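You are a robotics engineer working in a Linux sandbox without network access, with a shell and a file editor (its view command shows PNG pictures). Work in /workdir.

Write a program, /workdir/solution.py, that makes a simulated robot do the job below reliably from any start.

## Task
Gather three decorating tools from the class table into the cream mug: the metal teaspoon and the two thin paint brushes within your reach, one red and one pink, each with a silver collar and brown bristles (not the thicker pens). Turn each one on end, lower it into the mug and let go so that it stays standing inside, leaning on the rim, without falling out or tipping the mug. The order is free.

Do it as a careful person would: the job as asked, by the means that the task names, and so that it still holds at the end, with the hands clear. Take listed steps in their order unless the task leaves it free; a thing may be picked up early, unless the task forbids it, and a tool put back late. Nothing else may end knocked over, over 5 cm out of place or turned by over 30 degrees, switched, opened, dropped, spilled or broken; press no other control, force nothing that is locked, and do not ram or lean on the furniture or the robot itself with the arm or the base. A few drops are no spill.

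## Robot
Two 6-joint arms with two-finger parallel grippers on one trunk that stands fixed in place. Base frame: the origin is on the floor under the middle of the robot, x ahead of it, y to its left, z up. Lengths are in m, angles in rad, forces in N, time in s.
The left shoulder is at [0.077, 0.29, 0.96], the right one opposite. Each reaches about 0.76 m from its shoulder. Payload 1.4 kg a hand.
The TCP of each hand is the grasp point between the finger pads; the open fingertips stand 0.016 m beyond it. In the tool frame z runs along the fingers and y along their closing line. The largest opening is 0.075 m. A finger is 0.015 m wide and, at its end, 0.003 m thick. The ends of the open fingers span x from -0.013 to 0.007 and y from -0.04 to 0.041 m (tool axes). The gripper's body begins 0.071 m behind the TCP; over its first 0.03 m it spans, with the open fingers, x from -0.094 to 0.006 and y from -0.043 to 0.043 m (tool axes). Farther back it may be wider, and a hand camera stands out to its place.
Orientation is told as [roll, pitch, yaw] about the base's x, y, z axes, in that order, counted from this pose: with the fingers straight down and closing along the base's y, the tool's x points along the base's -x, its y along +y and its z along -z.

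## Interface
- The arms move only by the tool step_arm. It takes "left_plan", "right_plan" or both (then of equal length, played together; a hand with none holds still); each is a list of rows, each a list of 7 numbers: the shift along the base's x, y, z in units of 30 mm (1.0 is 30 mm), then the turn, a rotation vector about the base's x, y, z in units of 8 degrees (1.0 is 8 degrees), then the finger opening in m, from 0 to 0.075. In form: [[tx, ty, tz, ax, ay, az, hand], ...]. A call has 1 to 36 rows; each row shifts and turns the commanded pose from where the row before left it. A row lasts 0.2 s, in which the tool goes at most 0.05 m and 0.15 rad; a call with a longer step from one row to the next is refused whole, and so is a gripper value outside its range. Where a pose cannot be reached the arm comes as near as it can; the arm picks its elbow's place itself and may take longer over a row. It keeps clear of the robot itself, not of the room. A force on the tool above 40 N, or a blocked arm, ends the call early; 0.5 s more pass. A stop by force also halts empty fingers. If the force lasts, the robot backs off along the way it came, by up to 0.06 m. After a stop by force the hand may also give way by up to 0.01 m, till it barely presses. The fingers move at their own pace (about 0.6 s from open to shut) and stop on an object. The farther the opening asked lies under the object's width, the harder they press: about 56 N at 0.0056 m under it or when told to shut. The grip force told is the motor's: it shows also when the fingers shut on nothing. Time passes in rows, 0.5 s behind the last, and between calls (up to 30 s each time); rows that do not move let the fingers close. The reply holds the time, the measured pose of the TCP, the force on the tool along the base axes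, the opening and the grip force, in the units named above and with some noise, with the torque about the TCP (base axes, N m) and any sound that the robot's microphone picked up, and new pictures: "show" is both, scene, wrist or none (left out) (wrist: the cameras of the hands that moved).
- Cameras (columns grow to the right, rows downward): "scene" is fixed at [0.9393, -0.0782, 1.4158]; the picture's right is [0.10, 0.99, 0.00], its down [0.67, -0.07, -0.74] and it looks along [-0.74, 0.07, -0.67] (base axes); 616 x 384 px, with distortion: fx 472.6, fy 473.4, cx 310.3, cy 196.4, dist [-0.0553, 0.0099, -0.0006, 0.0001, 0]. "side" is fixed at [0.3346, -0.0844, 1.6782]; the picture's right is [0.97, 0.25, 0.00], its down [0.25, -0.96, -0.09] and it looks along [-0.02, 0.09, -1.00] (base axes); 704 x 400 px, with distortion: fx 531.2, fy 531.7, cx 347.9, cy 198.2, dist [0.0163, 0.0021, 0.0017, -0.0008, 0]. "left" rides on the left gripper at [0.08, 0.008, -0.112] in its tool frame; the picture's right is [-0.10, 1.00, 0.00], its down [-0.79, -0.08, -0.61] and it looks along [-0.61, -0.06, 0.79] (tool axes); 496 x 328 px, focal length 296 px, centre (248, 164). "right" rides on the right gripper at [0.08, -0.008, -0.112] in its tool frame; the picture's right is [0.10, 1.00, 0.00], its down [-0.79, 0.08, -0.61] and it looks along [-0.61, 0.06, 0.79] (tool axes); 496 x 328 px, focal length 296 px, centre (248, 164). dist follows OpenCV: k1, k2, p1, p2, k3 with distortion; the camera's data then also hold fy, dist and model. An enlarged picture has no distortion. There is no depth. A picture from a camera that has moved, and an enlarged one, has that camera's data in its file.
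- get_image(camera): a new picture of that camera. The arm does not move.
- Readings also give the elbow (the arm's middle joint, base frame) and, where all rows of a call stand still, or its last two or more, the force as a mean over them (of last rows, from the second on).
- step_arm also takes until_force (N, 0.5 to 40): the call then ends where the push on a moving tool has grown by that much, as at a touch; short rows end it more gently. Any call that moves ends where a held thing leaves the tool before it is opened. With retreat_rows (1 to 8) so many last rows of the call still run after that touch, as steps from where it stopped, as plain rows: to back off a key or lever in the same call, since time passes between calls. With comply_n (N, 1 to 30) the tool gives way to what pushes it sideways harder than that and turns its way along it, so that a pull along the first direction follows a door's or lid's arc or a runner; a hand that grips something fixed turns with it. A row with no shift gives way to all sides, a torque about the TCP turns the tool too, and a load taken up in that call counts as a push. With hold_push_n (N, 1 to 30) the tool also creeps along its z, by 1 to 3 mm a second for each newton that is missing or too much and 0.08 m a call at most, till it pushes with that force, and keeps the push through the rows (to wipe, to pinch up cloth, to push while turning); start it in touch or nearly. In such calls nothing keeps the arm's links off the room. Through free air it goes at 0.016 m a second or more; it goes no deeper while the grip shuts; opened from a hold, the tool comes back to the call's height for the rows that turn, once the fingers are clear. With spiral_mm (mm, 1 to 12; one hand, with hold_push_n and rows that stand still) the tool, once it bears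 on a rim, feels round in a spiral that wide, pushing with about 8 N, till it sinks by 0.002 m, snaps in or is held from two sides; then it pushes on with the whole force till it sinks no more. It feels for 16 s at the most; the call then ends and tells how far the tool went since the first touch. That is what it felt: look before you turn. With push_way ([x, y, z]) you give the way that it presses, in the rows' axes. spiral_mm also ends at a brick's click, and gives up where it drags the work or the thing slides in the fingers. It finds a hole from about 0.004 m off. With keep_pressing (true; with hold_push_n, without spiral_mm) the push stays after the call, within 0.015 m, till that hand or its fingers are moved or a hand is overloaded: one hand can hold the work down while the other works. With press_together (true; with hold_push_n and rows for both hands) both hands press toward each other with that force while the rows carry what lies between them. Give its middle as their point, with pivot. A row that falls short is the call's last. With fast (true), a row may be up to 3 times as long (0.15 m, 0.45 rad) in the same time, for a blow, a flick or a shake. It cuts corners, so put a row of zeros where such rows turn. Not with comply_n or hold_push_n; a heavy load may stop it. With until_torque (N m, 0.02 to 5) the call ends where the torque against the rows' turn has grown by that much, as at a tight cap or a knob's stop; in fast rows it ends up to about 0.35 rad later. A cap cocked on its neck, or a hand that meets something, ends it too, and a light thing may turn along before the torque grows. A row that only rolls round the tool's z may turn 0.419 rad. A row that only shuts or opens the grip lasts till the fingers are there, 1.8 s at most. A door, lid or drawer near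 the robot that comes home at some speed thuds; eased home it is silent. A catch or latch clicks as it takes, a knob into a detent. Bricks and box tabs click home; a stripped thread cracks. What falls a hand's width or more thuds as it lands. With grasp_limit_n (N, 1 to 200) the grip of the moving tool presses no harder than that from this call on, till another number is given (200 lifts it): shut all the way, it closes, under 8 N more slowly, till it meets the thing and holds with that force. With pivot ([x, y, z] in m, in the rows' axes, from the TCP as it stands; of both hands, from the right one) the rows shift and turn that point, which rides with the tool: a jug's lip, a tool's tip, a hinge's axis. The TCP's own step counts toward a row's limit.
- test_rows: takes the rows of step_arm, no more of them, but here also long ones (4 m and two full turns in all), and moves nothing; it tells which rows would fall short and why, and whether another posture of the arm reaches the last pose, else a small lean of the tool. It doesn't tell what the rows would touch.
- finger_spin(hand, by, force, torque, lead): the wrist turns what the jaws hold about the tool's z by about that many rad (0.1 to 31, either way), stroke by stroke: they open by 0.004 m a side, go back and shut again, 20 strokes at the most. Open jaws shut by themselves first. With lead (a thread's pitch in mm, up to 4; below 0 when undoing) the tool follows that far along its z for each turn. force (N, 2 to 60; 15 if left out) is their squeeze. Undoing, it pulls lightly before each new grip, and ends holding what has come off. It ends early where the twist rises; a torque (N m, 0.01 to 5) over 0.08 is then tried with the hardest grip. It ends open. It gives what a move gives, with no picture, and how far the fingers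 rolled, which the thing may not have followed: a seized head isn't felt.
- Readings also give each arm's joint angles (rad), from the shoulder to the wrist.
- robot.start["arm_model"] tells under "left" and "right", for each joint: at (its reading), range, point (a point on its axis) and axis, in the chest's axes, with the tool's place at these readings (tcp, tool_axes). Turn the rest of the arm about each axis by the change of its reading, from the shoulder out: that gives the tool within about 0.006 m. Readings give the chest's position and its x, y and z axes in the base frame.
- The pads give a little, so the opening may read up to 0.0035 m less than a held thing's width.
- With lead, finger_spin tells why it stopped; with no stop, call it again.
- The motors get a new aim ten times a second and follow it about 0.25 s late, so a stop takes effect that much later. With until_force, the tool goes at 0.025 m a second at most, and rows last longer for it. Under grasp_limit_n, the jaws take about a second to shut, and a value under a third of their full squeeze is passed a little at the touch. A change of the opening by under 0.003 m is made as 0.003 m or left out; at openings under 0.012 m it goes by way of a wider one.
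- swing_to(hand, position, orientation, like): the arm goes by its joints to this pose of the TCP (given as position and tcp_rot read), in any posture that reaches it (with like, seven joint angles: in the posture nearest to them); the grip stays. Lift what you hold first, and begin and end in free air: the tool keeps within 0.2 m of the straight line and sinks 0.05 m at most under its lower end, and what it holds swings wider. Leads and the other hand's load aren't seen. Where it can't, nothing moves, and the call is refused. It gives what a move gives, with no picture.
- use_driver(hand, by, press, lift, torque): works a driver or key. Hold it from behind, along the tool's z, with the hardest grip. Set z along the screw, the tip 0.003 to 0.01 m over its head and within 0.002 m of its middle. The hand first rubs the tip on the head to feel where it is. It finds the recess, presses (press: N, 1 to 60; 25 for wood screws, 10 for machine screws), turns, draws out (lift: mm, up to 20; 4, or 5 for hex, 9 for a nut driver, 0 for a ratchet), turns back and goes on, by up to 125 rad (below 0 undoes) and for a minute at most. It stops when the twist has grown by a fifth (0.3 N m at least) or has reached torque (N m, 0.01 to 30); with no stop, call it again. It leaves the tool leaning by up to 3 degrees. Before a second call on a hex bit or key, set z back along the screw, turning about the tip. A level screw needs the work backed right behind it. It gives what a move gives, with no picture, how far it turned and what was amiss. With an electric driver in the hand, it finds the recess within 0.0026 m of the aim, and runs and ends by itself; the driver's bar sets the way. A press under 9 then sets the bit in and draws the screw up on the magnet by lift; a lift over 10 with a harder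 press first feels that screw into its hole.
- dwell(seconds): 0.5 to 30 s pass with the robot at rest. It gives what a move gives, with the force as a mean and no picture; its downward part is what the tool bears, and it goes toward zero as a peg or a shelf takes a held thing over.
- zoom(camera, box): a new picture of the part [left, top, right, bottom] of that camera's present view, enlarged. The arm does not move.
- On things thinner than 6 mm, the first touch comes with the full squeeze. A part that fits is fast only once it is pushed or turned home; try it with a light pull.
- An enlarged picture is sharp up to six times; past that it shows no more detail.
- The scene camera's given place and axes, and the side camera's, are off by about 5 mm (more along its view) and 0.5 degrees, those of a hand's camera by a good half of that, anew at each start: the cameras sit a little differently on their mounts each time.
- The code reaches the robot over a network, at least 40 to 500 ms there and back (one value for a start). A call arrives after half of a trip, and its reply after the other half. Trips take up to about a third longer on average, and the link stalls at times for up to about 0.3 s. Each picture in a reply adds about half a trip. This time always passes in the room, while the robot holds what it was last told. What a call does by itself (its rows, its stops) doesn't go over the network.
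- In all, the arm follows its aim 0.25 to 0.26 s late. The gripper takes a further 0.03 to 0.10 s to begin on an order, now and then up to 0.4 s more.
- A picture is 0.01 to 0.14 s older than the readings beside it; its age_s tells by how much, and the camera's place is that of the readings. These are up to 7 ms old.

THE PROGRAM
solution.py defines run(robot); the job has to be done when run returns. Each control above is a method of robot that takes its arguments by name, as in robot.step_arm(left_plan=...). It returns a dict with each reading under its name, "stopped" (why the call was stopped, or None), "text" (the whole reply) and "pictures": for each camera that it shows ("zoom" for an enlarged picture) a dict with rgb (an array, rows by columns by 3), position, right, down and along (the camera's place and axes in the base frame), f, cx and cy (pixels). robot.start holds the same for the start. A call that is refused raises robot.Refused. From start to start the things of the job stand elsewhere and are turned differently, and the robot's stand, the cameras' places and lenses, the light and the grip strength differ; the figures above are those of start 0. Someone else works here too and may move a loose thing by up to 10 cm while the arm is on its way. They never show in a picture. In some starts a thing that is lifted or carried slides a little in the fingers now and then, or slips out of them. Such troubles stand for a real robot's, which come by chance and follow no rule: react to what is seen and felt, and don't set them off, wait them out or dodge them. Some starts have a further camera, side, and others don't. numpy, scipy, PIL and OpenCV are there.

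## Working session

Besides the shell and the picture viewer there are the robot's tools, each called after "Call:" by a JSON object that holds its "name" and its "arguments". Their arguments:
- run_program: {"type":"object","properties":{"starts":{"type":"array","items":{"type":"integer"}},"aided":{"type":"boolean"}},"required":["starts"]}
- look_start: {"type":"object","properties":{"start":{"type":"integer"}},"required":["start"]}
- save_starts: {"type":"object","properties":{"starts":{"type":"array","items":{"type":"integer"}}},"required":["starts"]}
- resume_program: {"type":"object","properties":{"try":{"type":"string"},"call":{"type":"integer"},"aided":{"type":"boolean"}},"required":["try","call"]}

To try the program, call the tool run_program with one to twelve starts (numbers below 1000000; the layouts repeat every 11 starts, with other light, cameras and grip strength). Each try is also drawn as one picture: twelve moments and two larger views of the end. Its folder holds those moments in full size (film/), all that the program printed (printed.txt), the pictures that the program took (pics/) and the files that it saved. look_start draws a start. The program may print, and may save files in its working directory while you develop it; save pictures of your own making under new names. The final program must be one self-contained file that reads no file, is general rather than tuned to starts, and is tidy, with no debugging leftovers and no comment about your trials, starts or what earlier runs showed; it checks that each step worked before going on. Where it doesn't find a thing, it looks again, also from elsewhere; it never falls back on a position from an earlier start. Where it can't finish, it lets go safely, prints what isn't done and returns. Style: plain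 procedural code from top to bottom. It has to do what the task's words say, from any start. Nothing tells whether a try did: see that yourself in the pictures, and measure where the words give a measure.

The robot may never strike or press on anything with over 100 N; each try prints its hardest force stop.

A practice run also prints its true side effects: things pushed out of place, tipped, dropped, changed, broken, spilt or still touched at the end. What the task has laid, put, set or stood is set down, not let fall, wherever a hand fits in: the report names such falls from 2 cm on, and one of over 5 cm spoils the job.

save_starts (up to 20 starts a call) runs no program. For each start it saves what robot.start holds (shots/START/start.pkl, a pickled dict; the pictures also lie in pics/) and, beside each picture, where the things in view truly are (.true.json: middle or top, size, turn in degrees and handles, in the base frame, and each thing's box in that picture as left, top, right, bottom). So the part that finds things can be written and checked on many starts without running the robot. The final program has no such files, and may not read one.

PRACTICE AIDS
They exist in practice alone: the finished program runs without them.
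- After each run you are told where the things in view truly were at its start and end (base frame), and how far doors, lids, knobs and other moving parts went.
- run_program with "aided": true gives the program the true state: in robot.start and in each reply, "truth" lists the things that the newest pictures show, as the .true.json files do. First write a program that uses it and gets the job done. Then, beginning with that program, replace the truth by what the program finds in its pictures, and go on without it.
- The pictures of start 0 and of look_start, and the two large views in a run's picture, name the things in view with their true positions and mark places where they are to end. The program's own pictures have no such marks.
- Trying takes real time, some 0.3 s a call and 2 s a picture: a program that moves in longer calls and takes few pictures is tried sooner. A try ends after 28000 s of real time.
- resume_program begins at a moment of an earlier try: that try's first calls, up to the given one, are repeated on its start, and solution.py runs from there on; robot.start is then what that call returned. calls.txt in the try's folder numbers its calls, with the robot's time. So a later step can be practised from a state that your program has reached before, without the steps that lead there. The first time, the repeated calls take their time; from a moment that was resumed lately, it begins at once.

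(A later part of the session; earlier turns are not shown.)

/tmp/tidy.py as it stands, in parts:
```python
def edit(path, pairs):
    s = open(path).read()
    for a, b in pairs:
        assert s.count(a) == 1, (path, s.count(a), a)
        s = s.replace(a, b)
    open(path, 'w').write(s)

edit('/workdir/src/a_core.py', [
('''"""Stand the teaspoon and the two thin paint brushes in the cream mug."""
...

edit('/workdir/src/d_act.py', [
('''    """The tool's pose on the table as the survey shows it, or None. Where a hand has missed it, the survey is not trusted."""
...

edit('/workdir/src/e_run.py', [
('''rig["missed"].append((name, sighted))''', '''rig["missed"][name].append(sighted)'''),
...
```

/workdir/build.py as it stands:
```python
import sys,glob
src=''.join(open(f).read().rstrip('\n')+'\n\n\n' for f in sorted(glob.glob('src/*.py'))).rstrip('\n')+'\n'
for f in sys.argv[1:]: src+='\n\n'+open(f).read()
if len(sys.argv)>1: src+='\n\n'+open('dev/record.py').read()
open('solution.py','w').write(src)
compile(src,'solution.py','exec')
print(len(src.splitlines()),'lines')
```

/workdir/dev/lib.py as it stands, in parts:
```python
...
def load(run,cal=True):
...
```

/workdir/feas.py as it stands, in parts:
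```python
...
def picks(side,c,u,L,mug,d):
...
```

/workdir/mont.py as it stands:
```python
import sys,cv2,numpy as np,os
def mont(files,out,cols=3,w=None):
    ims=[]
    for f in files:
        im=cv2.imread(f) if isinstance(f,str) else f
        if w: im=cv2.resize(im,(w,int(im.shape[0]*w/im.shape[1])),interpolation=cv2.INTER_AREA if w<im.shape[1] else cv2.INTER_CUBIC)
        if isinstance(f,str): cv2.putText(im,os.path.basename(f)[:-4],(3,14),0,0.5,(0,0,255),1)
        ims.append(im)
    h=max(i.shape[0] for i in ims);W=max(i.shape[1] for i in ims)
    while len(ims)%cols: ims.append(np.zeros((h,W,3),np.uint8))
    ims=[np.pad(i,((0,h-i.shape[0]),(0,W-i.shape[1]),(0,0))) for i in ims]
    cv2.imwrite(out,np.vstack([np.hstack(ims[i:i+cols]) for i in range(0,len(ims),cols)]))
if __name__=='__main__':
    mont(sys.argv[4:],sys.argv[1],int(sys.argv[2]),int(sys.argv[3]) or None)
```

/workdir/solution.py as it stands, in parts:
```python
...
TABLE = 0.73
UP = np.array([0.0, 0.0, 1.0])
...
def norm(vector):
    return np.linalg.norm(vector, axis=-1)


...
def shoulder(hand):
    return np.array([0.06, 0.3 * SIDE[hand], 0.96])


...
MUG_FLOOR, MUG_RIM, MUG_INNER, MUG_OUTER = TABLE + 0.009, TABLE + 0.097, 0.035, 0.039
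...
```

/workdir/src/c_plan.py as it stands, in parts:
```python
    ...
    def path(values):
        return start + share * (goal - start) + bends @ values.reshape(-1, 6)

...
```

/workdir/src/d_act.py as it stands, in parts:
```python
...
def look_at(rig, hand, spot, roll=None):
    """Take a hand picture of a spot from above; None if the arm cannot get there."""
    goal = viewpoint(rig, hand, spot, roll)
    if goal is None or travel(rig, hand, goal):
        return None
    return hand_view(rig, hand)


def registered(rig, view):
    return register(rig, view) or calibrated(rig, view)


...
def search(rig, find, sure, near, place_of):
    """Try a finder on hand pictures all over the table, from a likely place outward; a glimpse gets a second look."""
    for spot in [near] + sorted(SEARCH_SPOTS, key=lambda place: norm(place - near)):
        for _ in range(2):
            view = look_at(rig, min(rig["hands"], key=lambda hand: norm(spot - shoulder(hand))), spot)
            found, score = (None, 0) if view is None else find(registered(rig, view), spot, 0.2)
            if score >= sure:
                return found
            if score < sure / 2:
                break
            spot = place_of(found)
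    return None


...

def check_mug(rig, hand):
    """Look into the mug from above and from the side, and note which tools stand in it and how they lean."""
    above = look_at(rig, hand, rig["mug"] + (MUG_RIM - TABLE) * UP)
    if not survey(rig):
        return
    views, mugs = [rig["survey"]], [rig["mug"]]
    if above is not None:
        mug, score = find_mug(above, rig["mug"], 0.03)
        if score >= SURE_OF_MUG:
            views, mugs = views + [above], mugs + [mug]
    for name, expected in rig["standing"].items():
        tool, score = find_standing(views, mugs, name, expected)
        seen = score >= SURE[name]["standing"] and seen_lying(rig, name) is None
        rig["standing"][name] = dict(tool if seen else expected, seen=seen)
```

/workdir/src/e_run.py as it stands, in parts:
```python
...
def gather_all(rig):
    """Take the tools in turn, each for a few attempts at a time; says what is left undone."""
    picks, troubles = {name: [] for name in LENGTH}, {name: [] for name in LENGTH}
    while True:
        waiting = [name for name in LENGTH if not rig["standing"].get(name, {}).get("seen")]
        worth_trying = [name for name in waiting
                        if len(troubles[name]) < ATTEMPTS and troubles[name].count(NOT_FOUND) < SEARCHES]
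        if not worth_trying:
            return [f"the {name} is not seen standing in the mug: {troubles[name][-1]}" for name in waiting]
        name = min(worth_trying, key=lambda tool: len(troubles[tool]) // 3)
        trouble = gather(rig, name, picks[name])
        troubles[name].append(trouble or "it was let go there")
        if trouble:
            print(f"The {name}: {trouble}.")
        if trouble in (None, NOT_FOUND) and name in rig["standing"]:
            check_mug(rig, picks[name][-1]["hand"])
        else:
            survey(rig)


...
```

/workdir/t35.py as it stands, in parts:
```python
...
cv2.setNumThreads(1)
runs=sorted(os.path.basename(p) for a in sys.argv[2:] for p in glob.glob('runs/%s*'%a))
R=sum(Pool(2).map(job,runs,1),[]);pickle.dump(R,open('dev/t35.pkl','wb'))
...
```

```bash
cd /workdir && cat > /tmp/tidy3.py <<'EOF'
exec(open('/tmp/tidy.py').read().split("edit('/workdir")[0])
edit('/workdir/src/d_act.py', [
('''def registered(rig, view):''','''def nearer_hand(rig, spot):
    return min(rig["hands"], key=lambda hand: norm(spot - shoulder(hand)))


def registered(rig, view):'''),
('''look_at(rig, min(rig["hands"], key=lambda hand: norm(spot - shoulder(hand))), spot)''','''look_at(rig, nearer_hand(rig, spot), spot)'''),
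('def check_mug(rig, hand):','def check_mug(rig):'),
('''look_at(rig, hand, rig["mug"] + (MUG_RIM - TABLE) * UP)''','''look_at(rig, nearer_hand(rig, rig["mug"]), rig["mug"] + (MUG_RIM - TABLE) * UP)'''),
])
edit('/workdir/src/e_run.py', [
('''check_mug(rig, picks[name][-1]["hand"])''','''check_mug(rig)'''),
])
EOF
python3 /tmp/tidy3.py && python3 build.py && awk 'length>120' solution.py && grep -n "print\|open(\|truth\|pickle" solution.py; cp -r src dev/backup/src_024
```

```text
1487 lines
1471:            print(f"The {name}: {trouble}.")
1485:        print(f"Not done: {part}.")
1487:        print("The teaspoon and both brushes stand in the mug.")
```

Call:
{"name": "run_program", "arguments": {"starts": [200,201,202,203,204,205,206,207,208,209,210]}}

```text
start 200: the program ran to its end; ended at 250 s after 157 calls; force stops 0; side effects: none; picture: runs/024_start200/film.png
truly, at the start (base frame, m): paint brush middle [0.64, 0.14, 0.733], turned 89.0 degrees; desk mug top [0.448, 0.021, 0.739], turned -45.0 degrees; paint brush middle [0.535, 0.17, 0.733], turned -156.0 degrees; teaspoon middle [0.346, -0.149, 0.739], turned -173.0 degrees; work mat middle [0.429, -0.113, 0.731], turned -45.0 degrees; mug middle [0.461, 0.009, 0.779], turned -45.0 degrees; wooden rolling pin middle [0.517, -0.204, 0.743], turned 35.0 degrees; yellow fondant bag middle [0.55, -0.294, 0.74], turned -43.0 degrees; dusting pouch middle [0.647, -0.192, 0.774], turned -5.0 degrees; cornflour pot middle [0.647, -0.192, 0.749], turned -45.0 degrees
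truly, at the end (base frame, m): paint brush middle [0.434, 0.028, 0.803], turned -169.0 degrees; desk mug top [0.449, 0.025, 0.739], turned -45.0 degrees; paint brush middle [0.446, 0.017, 0.795], turned -79.0 degrees; teaspoon middle [0.472, 0.016, 0.804], turned -180.0 degrees; plain cupcake box lid middle [0.376, -0.577, 0.862], turned to 143.2 degrees (shut 0.0, open 125.0); plain cupcake middle [0.349, -0.768, 0.763], turned 109.0 degrees; plain cupcake box middle [0.387, -0.727, 0.765], turned 2.0 degrees; plain cupcake middle [0.425, -0.687, 0.763], turned 32.0 degrees
truly, parts that move: plain cupcake box lid turns from 0 (shut) to 125 (open) degrees: 143.2 at the start, 143.2 to 143.2 on the way, 143.2 at the end; cupcake box lid turns from 0 (shut) to 125 (open) degrees: -0 at the start, -0 to -0 on the way, -0 at the end
The teaspoon and both brushes stand in the mug.

start 201: the program ran to its end; ended at 272 s after 171 calls; force stops 0; side effects: none; picture: runs/024_start201/film.png
truly, at the start (base frame, m): paint brush middle [0.515, 0.319, 0.733], turned 16.0 degrees; desk mug top [0.504, 0.002, 0.739], turned -91.0 degrees; paint brush middle [0.522, 0.15, 0.733], turned -166.0 degrees; teaspoon middle [0.581, -0.177, 0.739], turned -172.0 degrees; mug middle [0.504, -0.016, 0.779], turned -91.0 degrees; work mat middle [0.583, -0.076, 0.731], turned 0.0 degrees; white paper sheet middle [0.579, 0.478, 0.73], its own corners [[0.487, 0.348, 0.73], [0.677, 0.353, 0.73], [0.671, 0.608, 0.73], [0.481, 0.603, 0.73]], 100% lying open
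truly, at the end (base frame, m): paint brush middle [0.498, -0.012, 0.802], turned 39.0 degrees; desk mug top [0.505, 0.002, 0.739], turned -90.0 degrees; paint brush middle [0.495, 0.0, 0.795], turned 149.0 degrees; teaspoon middle [0.514, 0.025, 0.805], turned 55.0 degrees
truly, parts that move: cupcake box lid turns from 0 (shut) to 125 (open) degrees: -0 at the start, -0 to -0 on the way, -0 at the end; plain cupcake box lid turns from 0 (shut) to 125 (open) degrees: 143.2 at the start, 143.2 to 143.2 on the way, 143.2 at the end
The teaspoon and both brushes stand in the mug.

start 202: the program ran to its end; ended at 265 s after 158 calls; force stops 0; side effects: none; picture: runs/024_start202/film.png
truly, at the start (base frame, m): paint brush middle [0.298, 0.215, 0.733], turned 13.0 degrees; desk mug top [0.427, -0.043, 0.739], turned 70.0 degrees; paint brush middle [0.372, 0.072, 0.733], turned 51.0 degrees; teaspoon middle [0.523, -0.142, 0.739], turned -66.0 degrees; mug middle [0.433, -0.026, 0.779], turned 70.0 degrees; dusting pouch middle [0.335, 0.353, 0.78], turned 125.0 degrees; fluted pastry cutter middle [0.391, 0.312, 0.748], turned 45.0 degrees; cornflour pot middle [0.335, 0.353, 0.749], turned 45.0 degrees; large round pastry cutter middle [0.469, 0.266, 0.745], turned 45.0 degrees; white paper sheet middle [0.142, 0.323, 0.73], its own corners [[0.17, 0.166, 0.73], [0.3, 0.304, 0.73], [0.115, 0.48, 0.73], [-0.015, 0.342, 0.73]], 100% lying open; work mat middle [0.537, -0.066, 0.731], turned 45.0 degrees; plain cupcake middle [0.257, 0.462, 0.763], turned -68.0 degrees; buttercream tub lid middle [0.467, 0.424, 0.772], turned 145.0 degrees; glass ramekin middle [0.557, 0.303, 0.749], turned 45.0 degrees; buttercream tub middle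 [0.467, 0.424, 0.751], turned 145.0 degrees; cupcake box lid middle [0.266, 0.518, 0.793], turned to -0.0 degrees (shut 0.0, open 125.0)
truly, at the end (base frame, m): paint brush middle [0.439, -0.03, 0.803], turned 76.0 degrees; desk mug top [0.429, -0.042, 0.739], turned 71.0 degrees; paint brush middle [0.42, -0.062, 0.801], turned 92.0 degrees; teaspoon middle [0.434, -0.046, 0.798], turned -71.0 degrees; cupcake box lid middle [0.266, 0.518, 0.793], turned to -0.0 degrees (shut 0.0, open 125.0); plain cupcake middle [0.259, 0.574, 0.763], turned -145.0 degrees; plain cupcake middle [0.202, 0.519, 0.763], turned 138.0 degrees; cupcake box middle [0.258, 0.518, 0.765], turned 44.0 degrees; plain cupcake middle [0.257, 0.462, 0.763], turned -68.0 degrees; large mint fondant bag middle [0.011, 0.677, 0.74], turned 135.0 degrees; wooden rolling pin middle [0.001, 0.473, 0.743], turned 49.0 degrees; dusting pouch middle [0.335, 0.353, 0.78], turned 125.0 degrees
truly, parts that move: cupcake box lid turns from 0 (shut) to 125 (open) degrees: -0 at the start, -0 to -0 on the way, -0 at the end
The teaspoon and both brushes stand in the mug.

start 203: the program ran to its end; ended at 306 s after 172 calls; force stops 0; side effects: none; picture: runs/024_start203/film.png
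truly, at the start (base frame, m): paint brush middle [0.339, 0.177, 0.733], turned 56.0 degrees; desk mug top [0.531, -0.014, 0.739], turned -118.0 degrees; paint brush middle [0.475, 0.175, 0.733], turned -70.0 degrees; teaspoon middle [0.646, -0.147, 0.739], turned -175.0 degrees; dusting pouch middle [0.406, 0.353, 0.78], turned 125.0 degrees; white paper sheet middle [0.213, 0.323, 0.73], its own corners [[0.24, 0.166, 0.73], [0.371, 0.304, 0.73], [0.186, 0.48, 0.73], [0.055, 0.342, 0.73]], 100% lying open; fluted pastry cutter middle [0.462, 0.312, 0.748], turned 45.0 degrees; cornflour pot middle [0.406, 0.353, 0.749], turned 45.0 degrees; large round pastry cutter middle [0.54, 0.266, 0.745], turned 45.0 degrees; mug middle [0.523, -0.029, 0.779], turned -118.0 degrees; plain cupcake middle [0.328, 0.462, 0.763], turned -68.0 degrees; cupcake box lid middle [0.337, 0.518, 0.793], turned to -0.0 degrees (shut 0.0, open 125.0); buttercream tub lid middle [0.538, 0.424, 0.772], turned 145.0 degrees; plain cupcake middle [0.273, 0.519, 0.763], turned 138.0 degrees; cupcake box middle [0.329, 0.518, 0.765], turned 44.0 degrees; buttercream tub middle [0.538, 0.424, 0.751], turned 145.0 degrees
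truly, at the end (base frame, m): paint brush middle [0.547, -0.013, 0.803], turned -25.0 degrees; desk mug top [0.532, -0.014, 0.739], turned -118.0 degrees; paint brush middle [0.511, -0.028, 0.804], turned 22.0 degrees; teaspoon middle [0.524, -0.01, 0.795], turned 160.0 degrees; cupcake box lid middle [0.337, 0.518, 0.793], turned to -0.0 degrees (shut 0.0, open 125.0); plain cupcake middle [0.273, 0.519, 0.763], turned 138.0 degrees; plain cupcake middle [0.33, 0.574, 0.763], turned -145.0 degrees; cupcake box middle [0.329, 0.518, 0.765], turned 44.0 degrees; large mint fondant bag middle [0.082, 0.677, 0.74], turned 135.0 degrees; plain cupcake middle [0.328, 0.462, 0.763], turned -68.0 degrees; plain cupcake middle [0.385, 0.517, 0.763], turned 9.0 degrees; wooden rolling pin middle [0.072, 0.473, 0.743], turned 49.0 degrees; mobile phone middle [-0.005, 0.508, 0.734], turned 49.0 degrees; dusting pouch middle [0.053, 0.842, 0.776], turned 165.0 degrees
truly, parts that move: cupcake box lid turns from 0 (shut) to 125 (open) degrees: -0 at the start, -0 to -0 on the way, -0 at the end
The teaspoon and both brushes stand in the mug.

start 204: the program ran to its end; ended at 316 s after 168 calls; force stops 0; side effects: none; picture: runs/024_start204/film.png
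truly, at the start (base frame, m): paint brush middle [0.47, 0.178, 0.733], turned 14.0 degrees; paint brush middle [0.527, 0.034, 0.733], turned 40.0 degrees; teaspoon middle [0.454, -0.271, 0.739], turned 164.0 degrees; mug middle [0.439, -0.151, 0.779], turned 146.0 degrees; work mat middle [0.483, -0.176, 0.731], turned 0.0 degrees; white paper sheet middle [0.479, 0.378, 0.73], its own corners [[0.387, 0.248, 0.73], [0.577, 0.253, 0.73], [0.571, 0.508, 0.73], [0.381, 0.503, 0.73]], 100% lying open; wooden rolling pin middle [0.61, -0.179, 0.743], turned 80.0 degrees; wooden rolling pin middle [0.485, 0.584, 0.743], turned 4.0 degrees; mobile phone middle [0.456, 0.662, 0.734], turned 4.0 degrees; yellow fondant bag middle [0.697, -0.219, 0.74], turned 2.0 degrees; dusting pouch middle [0.694, -0.078, 0.774], turned 40.0 degrees
truly, at the end (base frame, m): paint brush middle [0.446, -0.133, 0.814], turned -76.0 degrees; paint brush middle [0.462, -0.159, 0.794], turned -163.0 degrees; teaspoon middle [0.466, -0.183, 0.805], turned -81.0 degrees
The red brush: it no longer lay where it had been seen.
The teaspoon and both brushes stand in the mug.

start 205: the program ran to its end; ended at 269 s after 170 calls; force stops 0; side effects: none; picture: runs/024_start205/film.png
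truly, at the start (base frame, m): paint brush middle [0.556, 0.253, 0.733], turned 173.0 degrees; desk mug top [0.525, -0.045, 0.739], turned -106.0 degrees; paint brush middle [0.531, 0.138, 0.733], turned 44.0 degrees; teaspoon middle [0.564, -0.322, 0.738], turned -79.0 degrees; mug middle [0.52, -0.062, 0.779], turned -106.0 degrees; work mat middle [0.583, -0.126, 0.731], turned 0.0 degrees; white paper sheet middle [0.579, 0.428, 0.73], its own corners [[0.487, 0.298, 0.73], [0.677, 0.303, 0.73], [0.671, 0.558, 0.73], [0.481, 0.553, 0.73]], 100% lying open; wooden rolling pin middle [0.585, 0.634, 0.743], turned 4.0 degrees
truly, at the end (base frame, m): paint brush middle [0.529, -0.029, 0.804], turned 77.0 degrees; desk mug top [0.525, -0.045, 0.739], turned -106.0 degrees; paint brush middle [0.514, -0.048, 0.795], turned -33.0 degrees; teaspoon middle [0.525, -0.022, 0.803], turned -86.0 degrees
truly, parts that move: cupcake box lid turns from 0 (shut) to 125 (open) degrees: -0 at the start, -0 to -0 on the way, -0 at the end; plain cupcake box lid turns from 0 (shut) to 125 (open) degrees: 143.2 at the start, 143.2 to 143.2 on the way, 143.2 at the end
The teaspoon and both brushes stand in the mug.

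start 206: the program ran to its end; ended at 303 s after 188 calls; force stops 0; side effects: none; picture: runs/024_start206/film.png
truly, at the start (base frame, m): paint brush middle [0.262, 0.193, 0.733], turned 60.0 degrees; desk mug top [0.417, -0.061, 0.739], turned 134.0 degrees; paint brush middle [0.37, 0.17, 0.733], turned -177.0 degrees; teaspoon middle [0.575, -0.1, 0.739], turned 65.0 degrees; dusting pouch middle [0.335, 0.353, 0.78], turned 125.0 degrees; fluted pastry cutter middle [0.391, 0.312, 0.748], turned 45.0 degrees; cornflour pot middle [0.335, 0.353, 0.749], turned 45.0 degrees; large round pastry cutter middle [0.469, 0.266, 0.745], turned 45.0 degrees; mug middle [0.405, -0.048, 0.779], turned 134.0 degrees; buttercream tub lid middle [0.467, 0.424, 0.772], turned 145.0 degrees; white paper sheet middle [0.142, 0.323, 0.73], its own corners [[0.17, 0.166, 0.73], [0.3, 0.304, 0.73], [0.115, 0.48, 0.73], [-0.015, 0.342, 0.73]], 100% lying open; buttercream tub middle [0.467, 0.424, 0.751], turned 145.0 degrees; glass ramekin middle [0.557, 0.303, 0.749], turned 45.0 degrees; cupcake box lid middle [0.266, 0.518, 0.793], turned to -0.0 degrees (shut 0.0, open 125.0); plain cupcake middle [0.314, 0.517, 0.763], turned 9.0 degrees; dusting pouch middle [0.617, 0.152, 0.774], turned 85.0 degrees
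truly, at the end (base frame, m): paint brush middle [0.432, -0.061, 0.803], turned -31.0 degrees; desk mug top [0.417, -0.06, 0.739], turned 134.0 degrees; paint brush middle [0.414, -0.072, 0.795], turned 124.0 degrees; teaspoon middle [0.434, -0.07, 0.802], turned 151.0 degrees; cupcake box lid middle [0.266, 0.518, 0.793], turned to -0.0 degrees (shut 0.0, open 125.0); plain cupcake middle [0.259, 0.574, 0.763], turned -145.0 degrees; plain cupcake middle [0.202, 0.519, 0.763], turned 138.0 degrees; cupcake box middle [0.258, 0.518, 0.765], turned 44.0 degrees; plain cupcake middle [0.314, 0.517, 0.763], turned 9.0 degrees; large mint fondant bag middle [0.011, 0.677, 0.74], turned 135.0 degrees; wooden rolling pin middle [0.001, 0.473, 0.743], turned 49.0 degrees; dusting pouch middle [0.335, 0.353, 0.78], turned 125.0 degrees; bottle photo prop middle [0.306, 0.82, 0.732], turned 41.0 degrees; gel pen middle [0.463, 0.605, 0.735], turned 37.0 degrees
truly, parts that move: cupcake box lid turns from 0 (shut) to 125 (open) degrees: -0 at the start, -0 to -0 on the way, -0 at the end
The red brush: it no longer lay where it had been seen.
The teaspoon and both brushes stand in the mug.

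start 207: the program ran to its end; ended at 347 s after 214 calls; force stops 0; side effects: none; picture: runs/024_start207/film.png
truly, at the start (base frame, m): paint brush middle [0.492, 0.172, 0.733], turned -28.0 degrees; desk mug top [0.521, -0.108, 0.739], turned 3.0 degrees; paint brush middle [0.585, 0.023, 0.733], turned -161.0 degrees; teaspoon middle [0.627, -0.235, 0.739], turned 88.0 degrees; mug middle [0.539, -0.107, 0.779], turned 3.0 degrees; white paper sheet middle [0.579, 0.378, 0.73], its own corners [[0.487, 0.248, 0.73], [0.677, 0.253, 0.73], [0.671, 0.508, 0.73], [0.481, 0.503, 0.73]], 100% lying open; wooden rolling pin middle [0.585, 0.584, 0.743], turned 4.0 degrees; work mat middle [0.583, -0.176, 0.731], turned 0.0 degrees
truly, at the end (base frame, m): paint brush middle [0.509, -0.104, 0.802], turned -11.0 degrees; desk mug top [0.523, -0.107, 0.739], turned 3.0 degrees; paint brush middle [0.505, -0.114, 0.797], turned -95.0 degrees; teaspoon middle [0.539, -0.125, 0.805], turned 166.0 degrees
truly, parts that move: plain cupcake box lid turns from 0 (shut) to 125 (open) degrees: 143.2 at the start, 143.2 to 143.2 on the way, 143.2 at the end; cupcake box lid turns from 0 (shut) to 125 (open) degrees: -0 at the start, -0 to -0 on the way, -0 at the end
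The teaspoon: the fingers did not close squarely on it.
The teaspoon and both brushes stand in the mug.

start 208: the program ran to its end; ended at 325 s after 170 calls; force stops 0; side effects: none; picture: runs/024_start208/film.png
truly, at the start (base frame, m): paint brush middle [0.412, 0.157, 0.733], turned 178.0 degrees; desk mug top [0.376, -0.188, 0.739], turned 118.0 degrees; paint brush middle [0.424, -0.008, 0.733], turned 32.0 degrees; teaspoon middle [0.485, -0.291, 0.739], turned 84.0 degrees; mug middle [0.368, -0.172, 0.779], turned 118.0 degrees; white paper sheet middle [0.429, 0.328, 0.73], its own corners [[0.337, 0.198, 0.73], [0.527, 0.203, 0.73], [0.521, 0.458, 0.73], [0.331, 0.453, 0.73]], 100% lying open; wooden rolling pin middle [0.435, 0.534, 0.743], turned 4.0 degrees; work mat middle [0.433, -0.226, 0.731], turned 0.0 degrees; mobile phone middle [0.406, 0.612, 0.734], turned 4.0 degrees; plain cupcake middle [0.61, 0.424, 0.763], turned 93.0 degrees; wooden rolling pin middle [0.56, -0.229, 0.743], turned 80.0 degrees; plain cupcake middle [0.608, 0.345, 0.763], turned -113.0 degrees; cupcake box lid middle [0.654, 0.379, 0.793], turned to -0.0 degrees (shut 0.0, open 125.0); dusting pouch middle [0.587, 0.213, 0.78], turned 80.0 degrees; cupcake box middle [0.649, 0.384, 0.765], turned -1.0 degrees; mobile phone middle [0.399, 0.752, 0.734], turned -1.0 degrees
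truly, at the end (base frame, m): paint brush middle [0.361, -0.18, 0.803], turned -174.0 degrees; desk mug top [0.376, -0.188, 0.739], turned 118.0 degrees; paint brush middle [0.384, -0.188, 0.794], turned 162.0 degrees; teaspoon middle [0.39, -0.209, 0.805], turned 108.0 degrees; mobile phone middle [0.406, 0.612, 0.734], turned 4.0 degrees; wooden rolling pin middle [0.435, 0.534, 0.743], turned 4.0 degrees; mobile phone middle [0.399, 0.752, 0.734], turned -1.0 degrees
truly, parts that move: cupcake box lid turns from 0 (shut) to 125 (open) degrees: -0 at the start, -0 to -0 on the way, -0 at the end; plain cupcake box lid turns from 0 (shut) to 125 (open) degrees: 143.2 at the start, 143.2 to 143.2 on the way, 143.2 at the end
The teaspoon and both brushes stand in the mug.

start 209: the program ran to its end; ended at 262 s after 158 calls; force stops 0; side effects: none; picture: runs/024_start209/film.png
truly, at the start (base frame, m): paint brush middle [0.29, 0.136, 0.733], turned 59.0 degrees; paint brush middle [0.397, 0.128, 0.733], turned 48.0 degrees; teaspoon middle [0.532, -0.138, 0.739], turned 7.0 degrees; mug middle [0.445, -0.019, 0.779], turned 20.0 degrees; dusting pouch middle [0.335, 0.353, 0.78], turned 125.0 degrees; fluted pastry cutter middle [0.391, 0.312, 0.748], turned 45.0 degrees; work mat middle [0.537, -0.066, 0.731], turned 45.0 degrees; large round pastry cutter middle [0.469, 0.267, 0.745], turned 45.0 degrees; cornflour pot middle [0.335, 0.353, 0.749], turned 45.0 degrees; white paper sheet middle [0.142, 0.323, 0.73], its own corners [[0.17, 0.166, 0.73], [0.3, 0.304, 0.73], [0.115, 0.48, 0.73], [-0.016, 0.342, 0.73]], 100% lying open; dusting pouch middle [0.617, 0.152, 0.774], turned 85.0 degrees; glass ramekin middle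 [0.557, 0.304, 0.749], turned 45.0 degrees; buttercream tub lid middle [0.467, 0.425, 0.772], turned 145.0 degrees; plain cupcake middle [0.257, 0.462, 0.763], turned -68.0 degrees; wooden rolling pin middle [0.629, 0.022, 0.743], turned 125.0 degrees; cornflour pot middle [0.617, 0.152, 0.749], turned 45.0 degrees
truly, at the end (base frame, m): paint brush middle [0.422, -0.038, 0.805], turned -98.0 degrees; paint brush middle [0.431, -0.029, 0.794], turned 98.0 degrees; teaspoon middle [0.45, -0.033, 0.805], turned 149.0 degrees; cupcake box lid middle [0.266, 0.518, 0.793], turned to -0.0 degrees (shut 0.0, open 125.0); plain cupcake middle [0.259, 0.574, 0.763], turned -145.0 degrees; plain cupcake middle [0.202, 0.519, 0.763], turned 138.0 degrees; cupcake box middle [0.258, 0.518, 0.765], turned 44.0 degrees; plain cupcake middle [0.314, 0.517, 0.763], turned 9.0 degrees; plain cupcake middle [0.257, 0.462, 0.763], turned -68.0 degrees; large mint fondant bag middle [0.011, 0.677, 0.74], turned 135.0 degrees; dusting pouch middle [0.335, 0.353, 0.78], turned 125.0 degrees; wooden rolling pin middle [0.001, 0.473, 0.743], turned 49.0 degrees; gel pen middle [0.462, 0.606, 0.735], turned 37.0 degrees
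truly, parts that move: cupcake box lid turns from 0 (shut) to 125 (open) degrees: -0 at the start, -0 to -0 on the way, -0 at the end
The teaspoon and both brushes stand in the mug.

start 210: the program ran to its end; ended at 393 s after 212 calls; force stops 0; side effects: none; picture: runs/024_start210/film.png
truly, at the start (base frame, m): paint brush middle [0.306, 0.213, 0.733], turned 7.0 degrees; desk mug top [0.346, -0.035, 0.738], turned 122.0 degrees; paint brush middle [0.409, 0.127, 0.733], turned -107.0 degrees; teaspoon middle [0.517, -0.127, 0.739], turned 119.0 degrees; mug middle [0.335, -0.018, 0.778], turned 122.0 degrees; dusting pouch middle [0.335, 0.353, 0.78], turned 125.0 degrees; fluted pastry cutter middle [0.391, 0.312, 0.748], turned 45.0 degrees; cornflour pot middle [0.335, 0.353, 0.749], turned 45.0 degrees; large round pastry cutter middle [0.469, 0.266, 0.745], turned 45.0 degrees; white paper sheet middle [0.142, 0.323, 0.73], its own corners [[0.17, 0.166, 0.73], [0.3, 0.304, 0.73], [0.115, 0.48, 0.73], [-0.015, 0.342, 0.73]], 100% lying open; work mat middle [0.537, -0.066, 0.731], turned 45.0 degrees; plain cupcake middle [0.257, 0.462, 0.763], turned -68.0 degrees; buttercream tub lid middle [0.467, 0.424, 0.772], turned 145.0 degrees; glass ramekin middle [0.557, 0.303, 0.749], turned 45.0 degrees; dusting pouch middle [0.617, 0.152, 0.774], turned 85.0 degrees; buttercream tub middle [0.467, 0.424, 0.751], turned 145.0 degrees
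truly, at the end (base frame, m): paint brush middle [0.329, -0.032, 0.802], turned -163.0 degrees; desk mug top [0.346, -0.035, 0.738], turned 122.0 degrees; paint brush middle [0.338, -0.041, 0.794], turned 86.0 degrees; teaspoon middle [0.363, -0.051, 0.805], turned 129.0 degrees; cupcake box lid middle [0.266, 0.518, 0.793], turned to -0.0 degrees (shut 0.0, open 125.0); plain cupcake middle [0.259, 0.574, 0.763], turned -145.0 degrees; plain cupcake middle [0.202, 0.519, 0.763], turned 138.0 degrees; cupcake box middle [0.258, 0.518, 0.765], turned 44.0 degrees; plain cupcake middle [0.314, 0.517, 0.763], turned 9.0 degrees; plain cupcake middle [0.257, 0.462, 0.763], turned -68.0 degrees; large mint fondant bag middle [0.011, 0.677, 0.74], turned 135.0 degrees; wooden rolling pin middle [0.001, 0.473, 0.743], turned 49.0 degrees; dusting pouch middle [0.335, 0.353, 0.78], turned 125.0 degrees; dusting pouch middle [-0.018, 0.842, 0.776], turned 165.0 degrees; bottle photo prop middle [0.306, 0.82, 0.732], turned 41.0 degrees
truly, parts that move: cupcake box lid turns from 0 (shut) to 125 (open) degrees: -0 at the start, -0 to -0 on the way, -0 at the end
The teaspoon: it no longer lay where it had been seen.
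The teaspoon: the fingers did not close squarely on it.
The teaspoon and both brushes stand in the mug.
```

```bash
cd /workdir
ls runs/024_start200 runs/024_start200/film; ls runs/024_start200/pics | tail -22; cat runs/024_start200/pics/$(ls runs/024_start200/pics | grep json | tail -1); tail -12 runs/024_start200/calls.txt | cut -c1-200
```

```text
runs/024_start200:
calls.txt
film
film.png
pics
printed.txt
solution.py

runs/024_start200/film:
00_0s.png
01_22s.png
02_35s.png
03_58s.png
04_75s.png
05_94s.png
06_106s.png
07_127s.png
08_154s.png
09_184s.png
10_213s.png
11_250s.png
169_zoom.json
169_zoom.png
170_zoom.json
170_zoom.png
174_zoom.json
174_zoom.png
175_zoom.json
175_zoom.png
179_left.json
179_left.png
181_zoom.json
181_zoom.png
182_zoom.json
182_zoom.png
183_zoom.json
183_zoom.png
184_zoom.json
184_zoom.png
185_zoom.json
185_zoom.png
186_zoom.json
186_zoom.png
{"position": [0.9979, -0.2408, 1.3612], "right": [0.4122, 0.9111, 0.0], "down": [0.5652, -0.2557, -0.7843], "along": [-0.7146, 0.3233, -0.6204], "f": 1016.9, "cx": -123.2, "cy": -69.2, "age_s": 0.02}146 239.1 s zoom
147 240.6 s step_arm
148 242.3 s step_arm
149 244.3 s step_arm
150 245.1 s step_arm
151 249.3 s step_arm
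152 249.3 s zoom
153 249.5 s zoom
154 249.6 s zoom
155 249.7 s zoom
156 249.8 s zoom
157 250.0 s zoom
```

View /workdir/runs/024_start203/film.png

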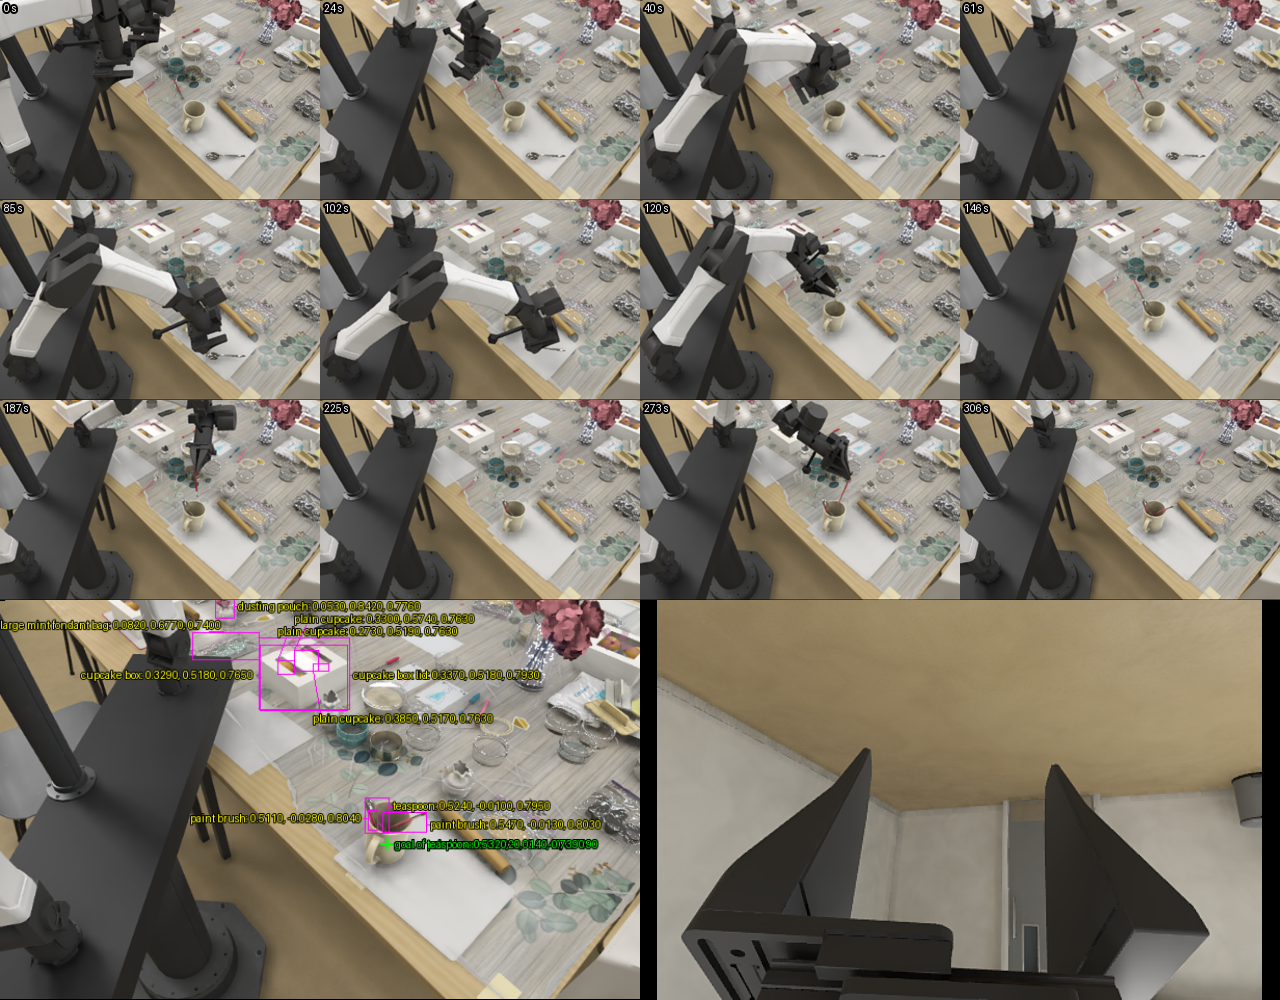

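```bash
cd /workdir && cat > ends.py <<'E'
# last hand picture and last scene zoom of the mug for unaided runs
import sys,glob,json,os,numpy as np,cv2
from mont import mont
MUG={0:(0.427,-0.038),1:(0.346,-0.035),2:(0.448,0.021),3:(0.504,0.002),4:(0.427,-0.043),5:(0.531,-0.014),6:(0.454,-0.161),7:(0.525,-0.045),8:(0.417,-0.061),9:(0.521,-0.108),10:(0.376,-0.188)}
out=[];S=int(os.environ.get('S',220))
def crop(f,m,half):
    j=json.load(open(f[:-3]+'json'));im=cv2.imread(f);d=np.r_[m,0.83]-j['position'];z=d@j['along']
    c=np.array([d@j['right'],d@j['down']])*j['f']/z+[j['cx'],j['cy']];h=j['f']*half/z
    room=min(c[0],c[1],im.shape[1]-c[0],im.shape[0]-c[1])/h
    k=S/2/h;return room,cv2.warpAffine(im,np.array([[k,0,S/2-c[0]*k],[0,k,S/2-c[1]*k]]),(S,S),flags=cv2.INTER_CUBIC)
for run in sorted(p for a in sys.argv[1:] for p in glob.glob('runs/%s*'%a)):
    s=int(run.split('start')[1]);m=MUG[s%11];P=sorted(glob.glob(run+'/pics/*.png'),key=lambda p:int(os.path.basename(p).split('_')[0]))
    i=max(k for k,p in enumerate(P) if 'zoom' not in p)
    a=crop(P[i],m,0.075)[1];b=max((crop(p,m,0.085) for p in P[i+1:]),key=lambda x:x[0])[1]
    cv2.putText(a,str(s),(3,16),0,0.6,(0,0,255),2);out+=[a,b]
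mont(out,'v/m.png',6)
E
python3 ends.py 024
```

```text
(no output)
```

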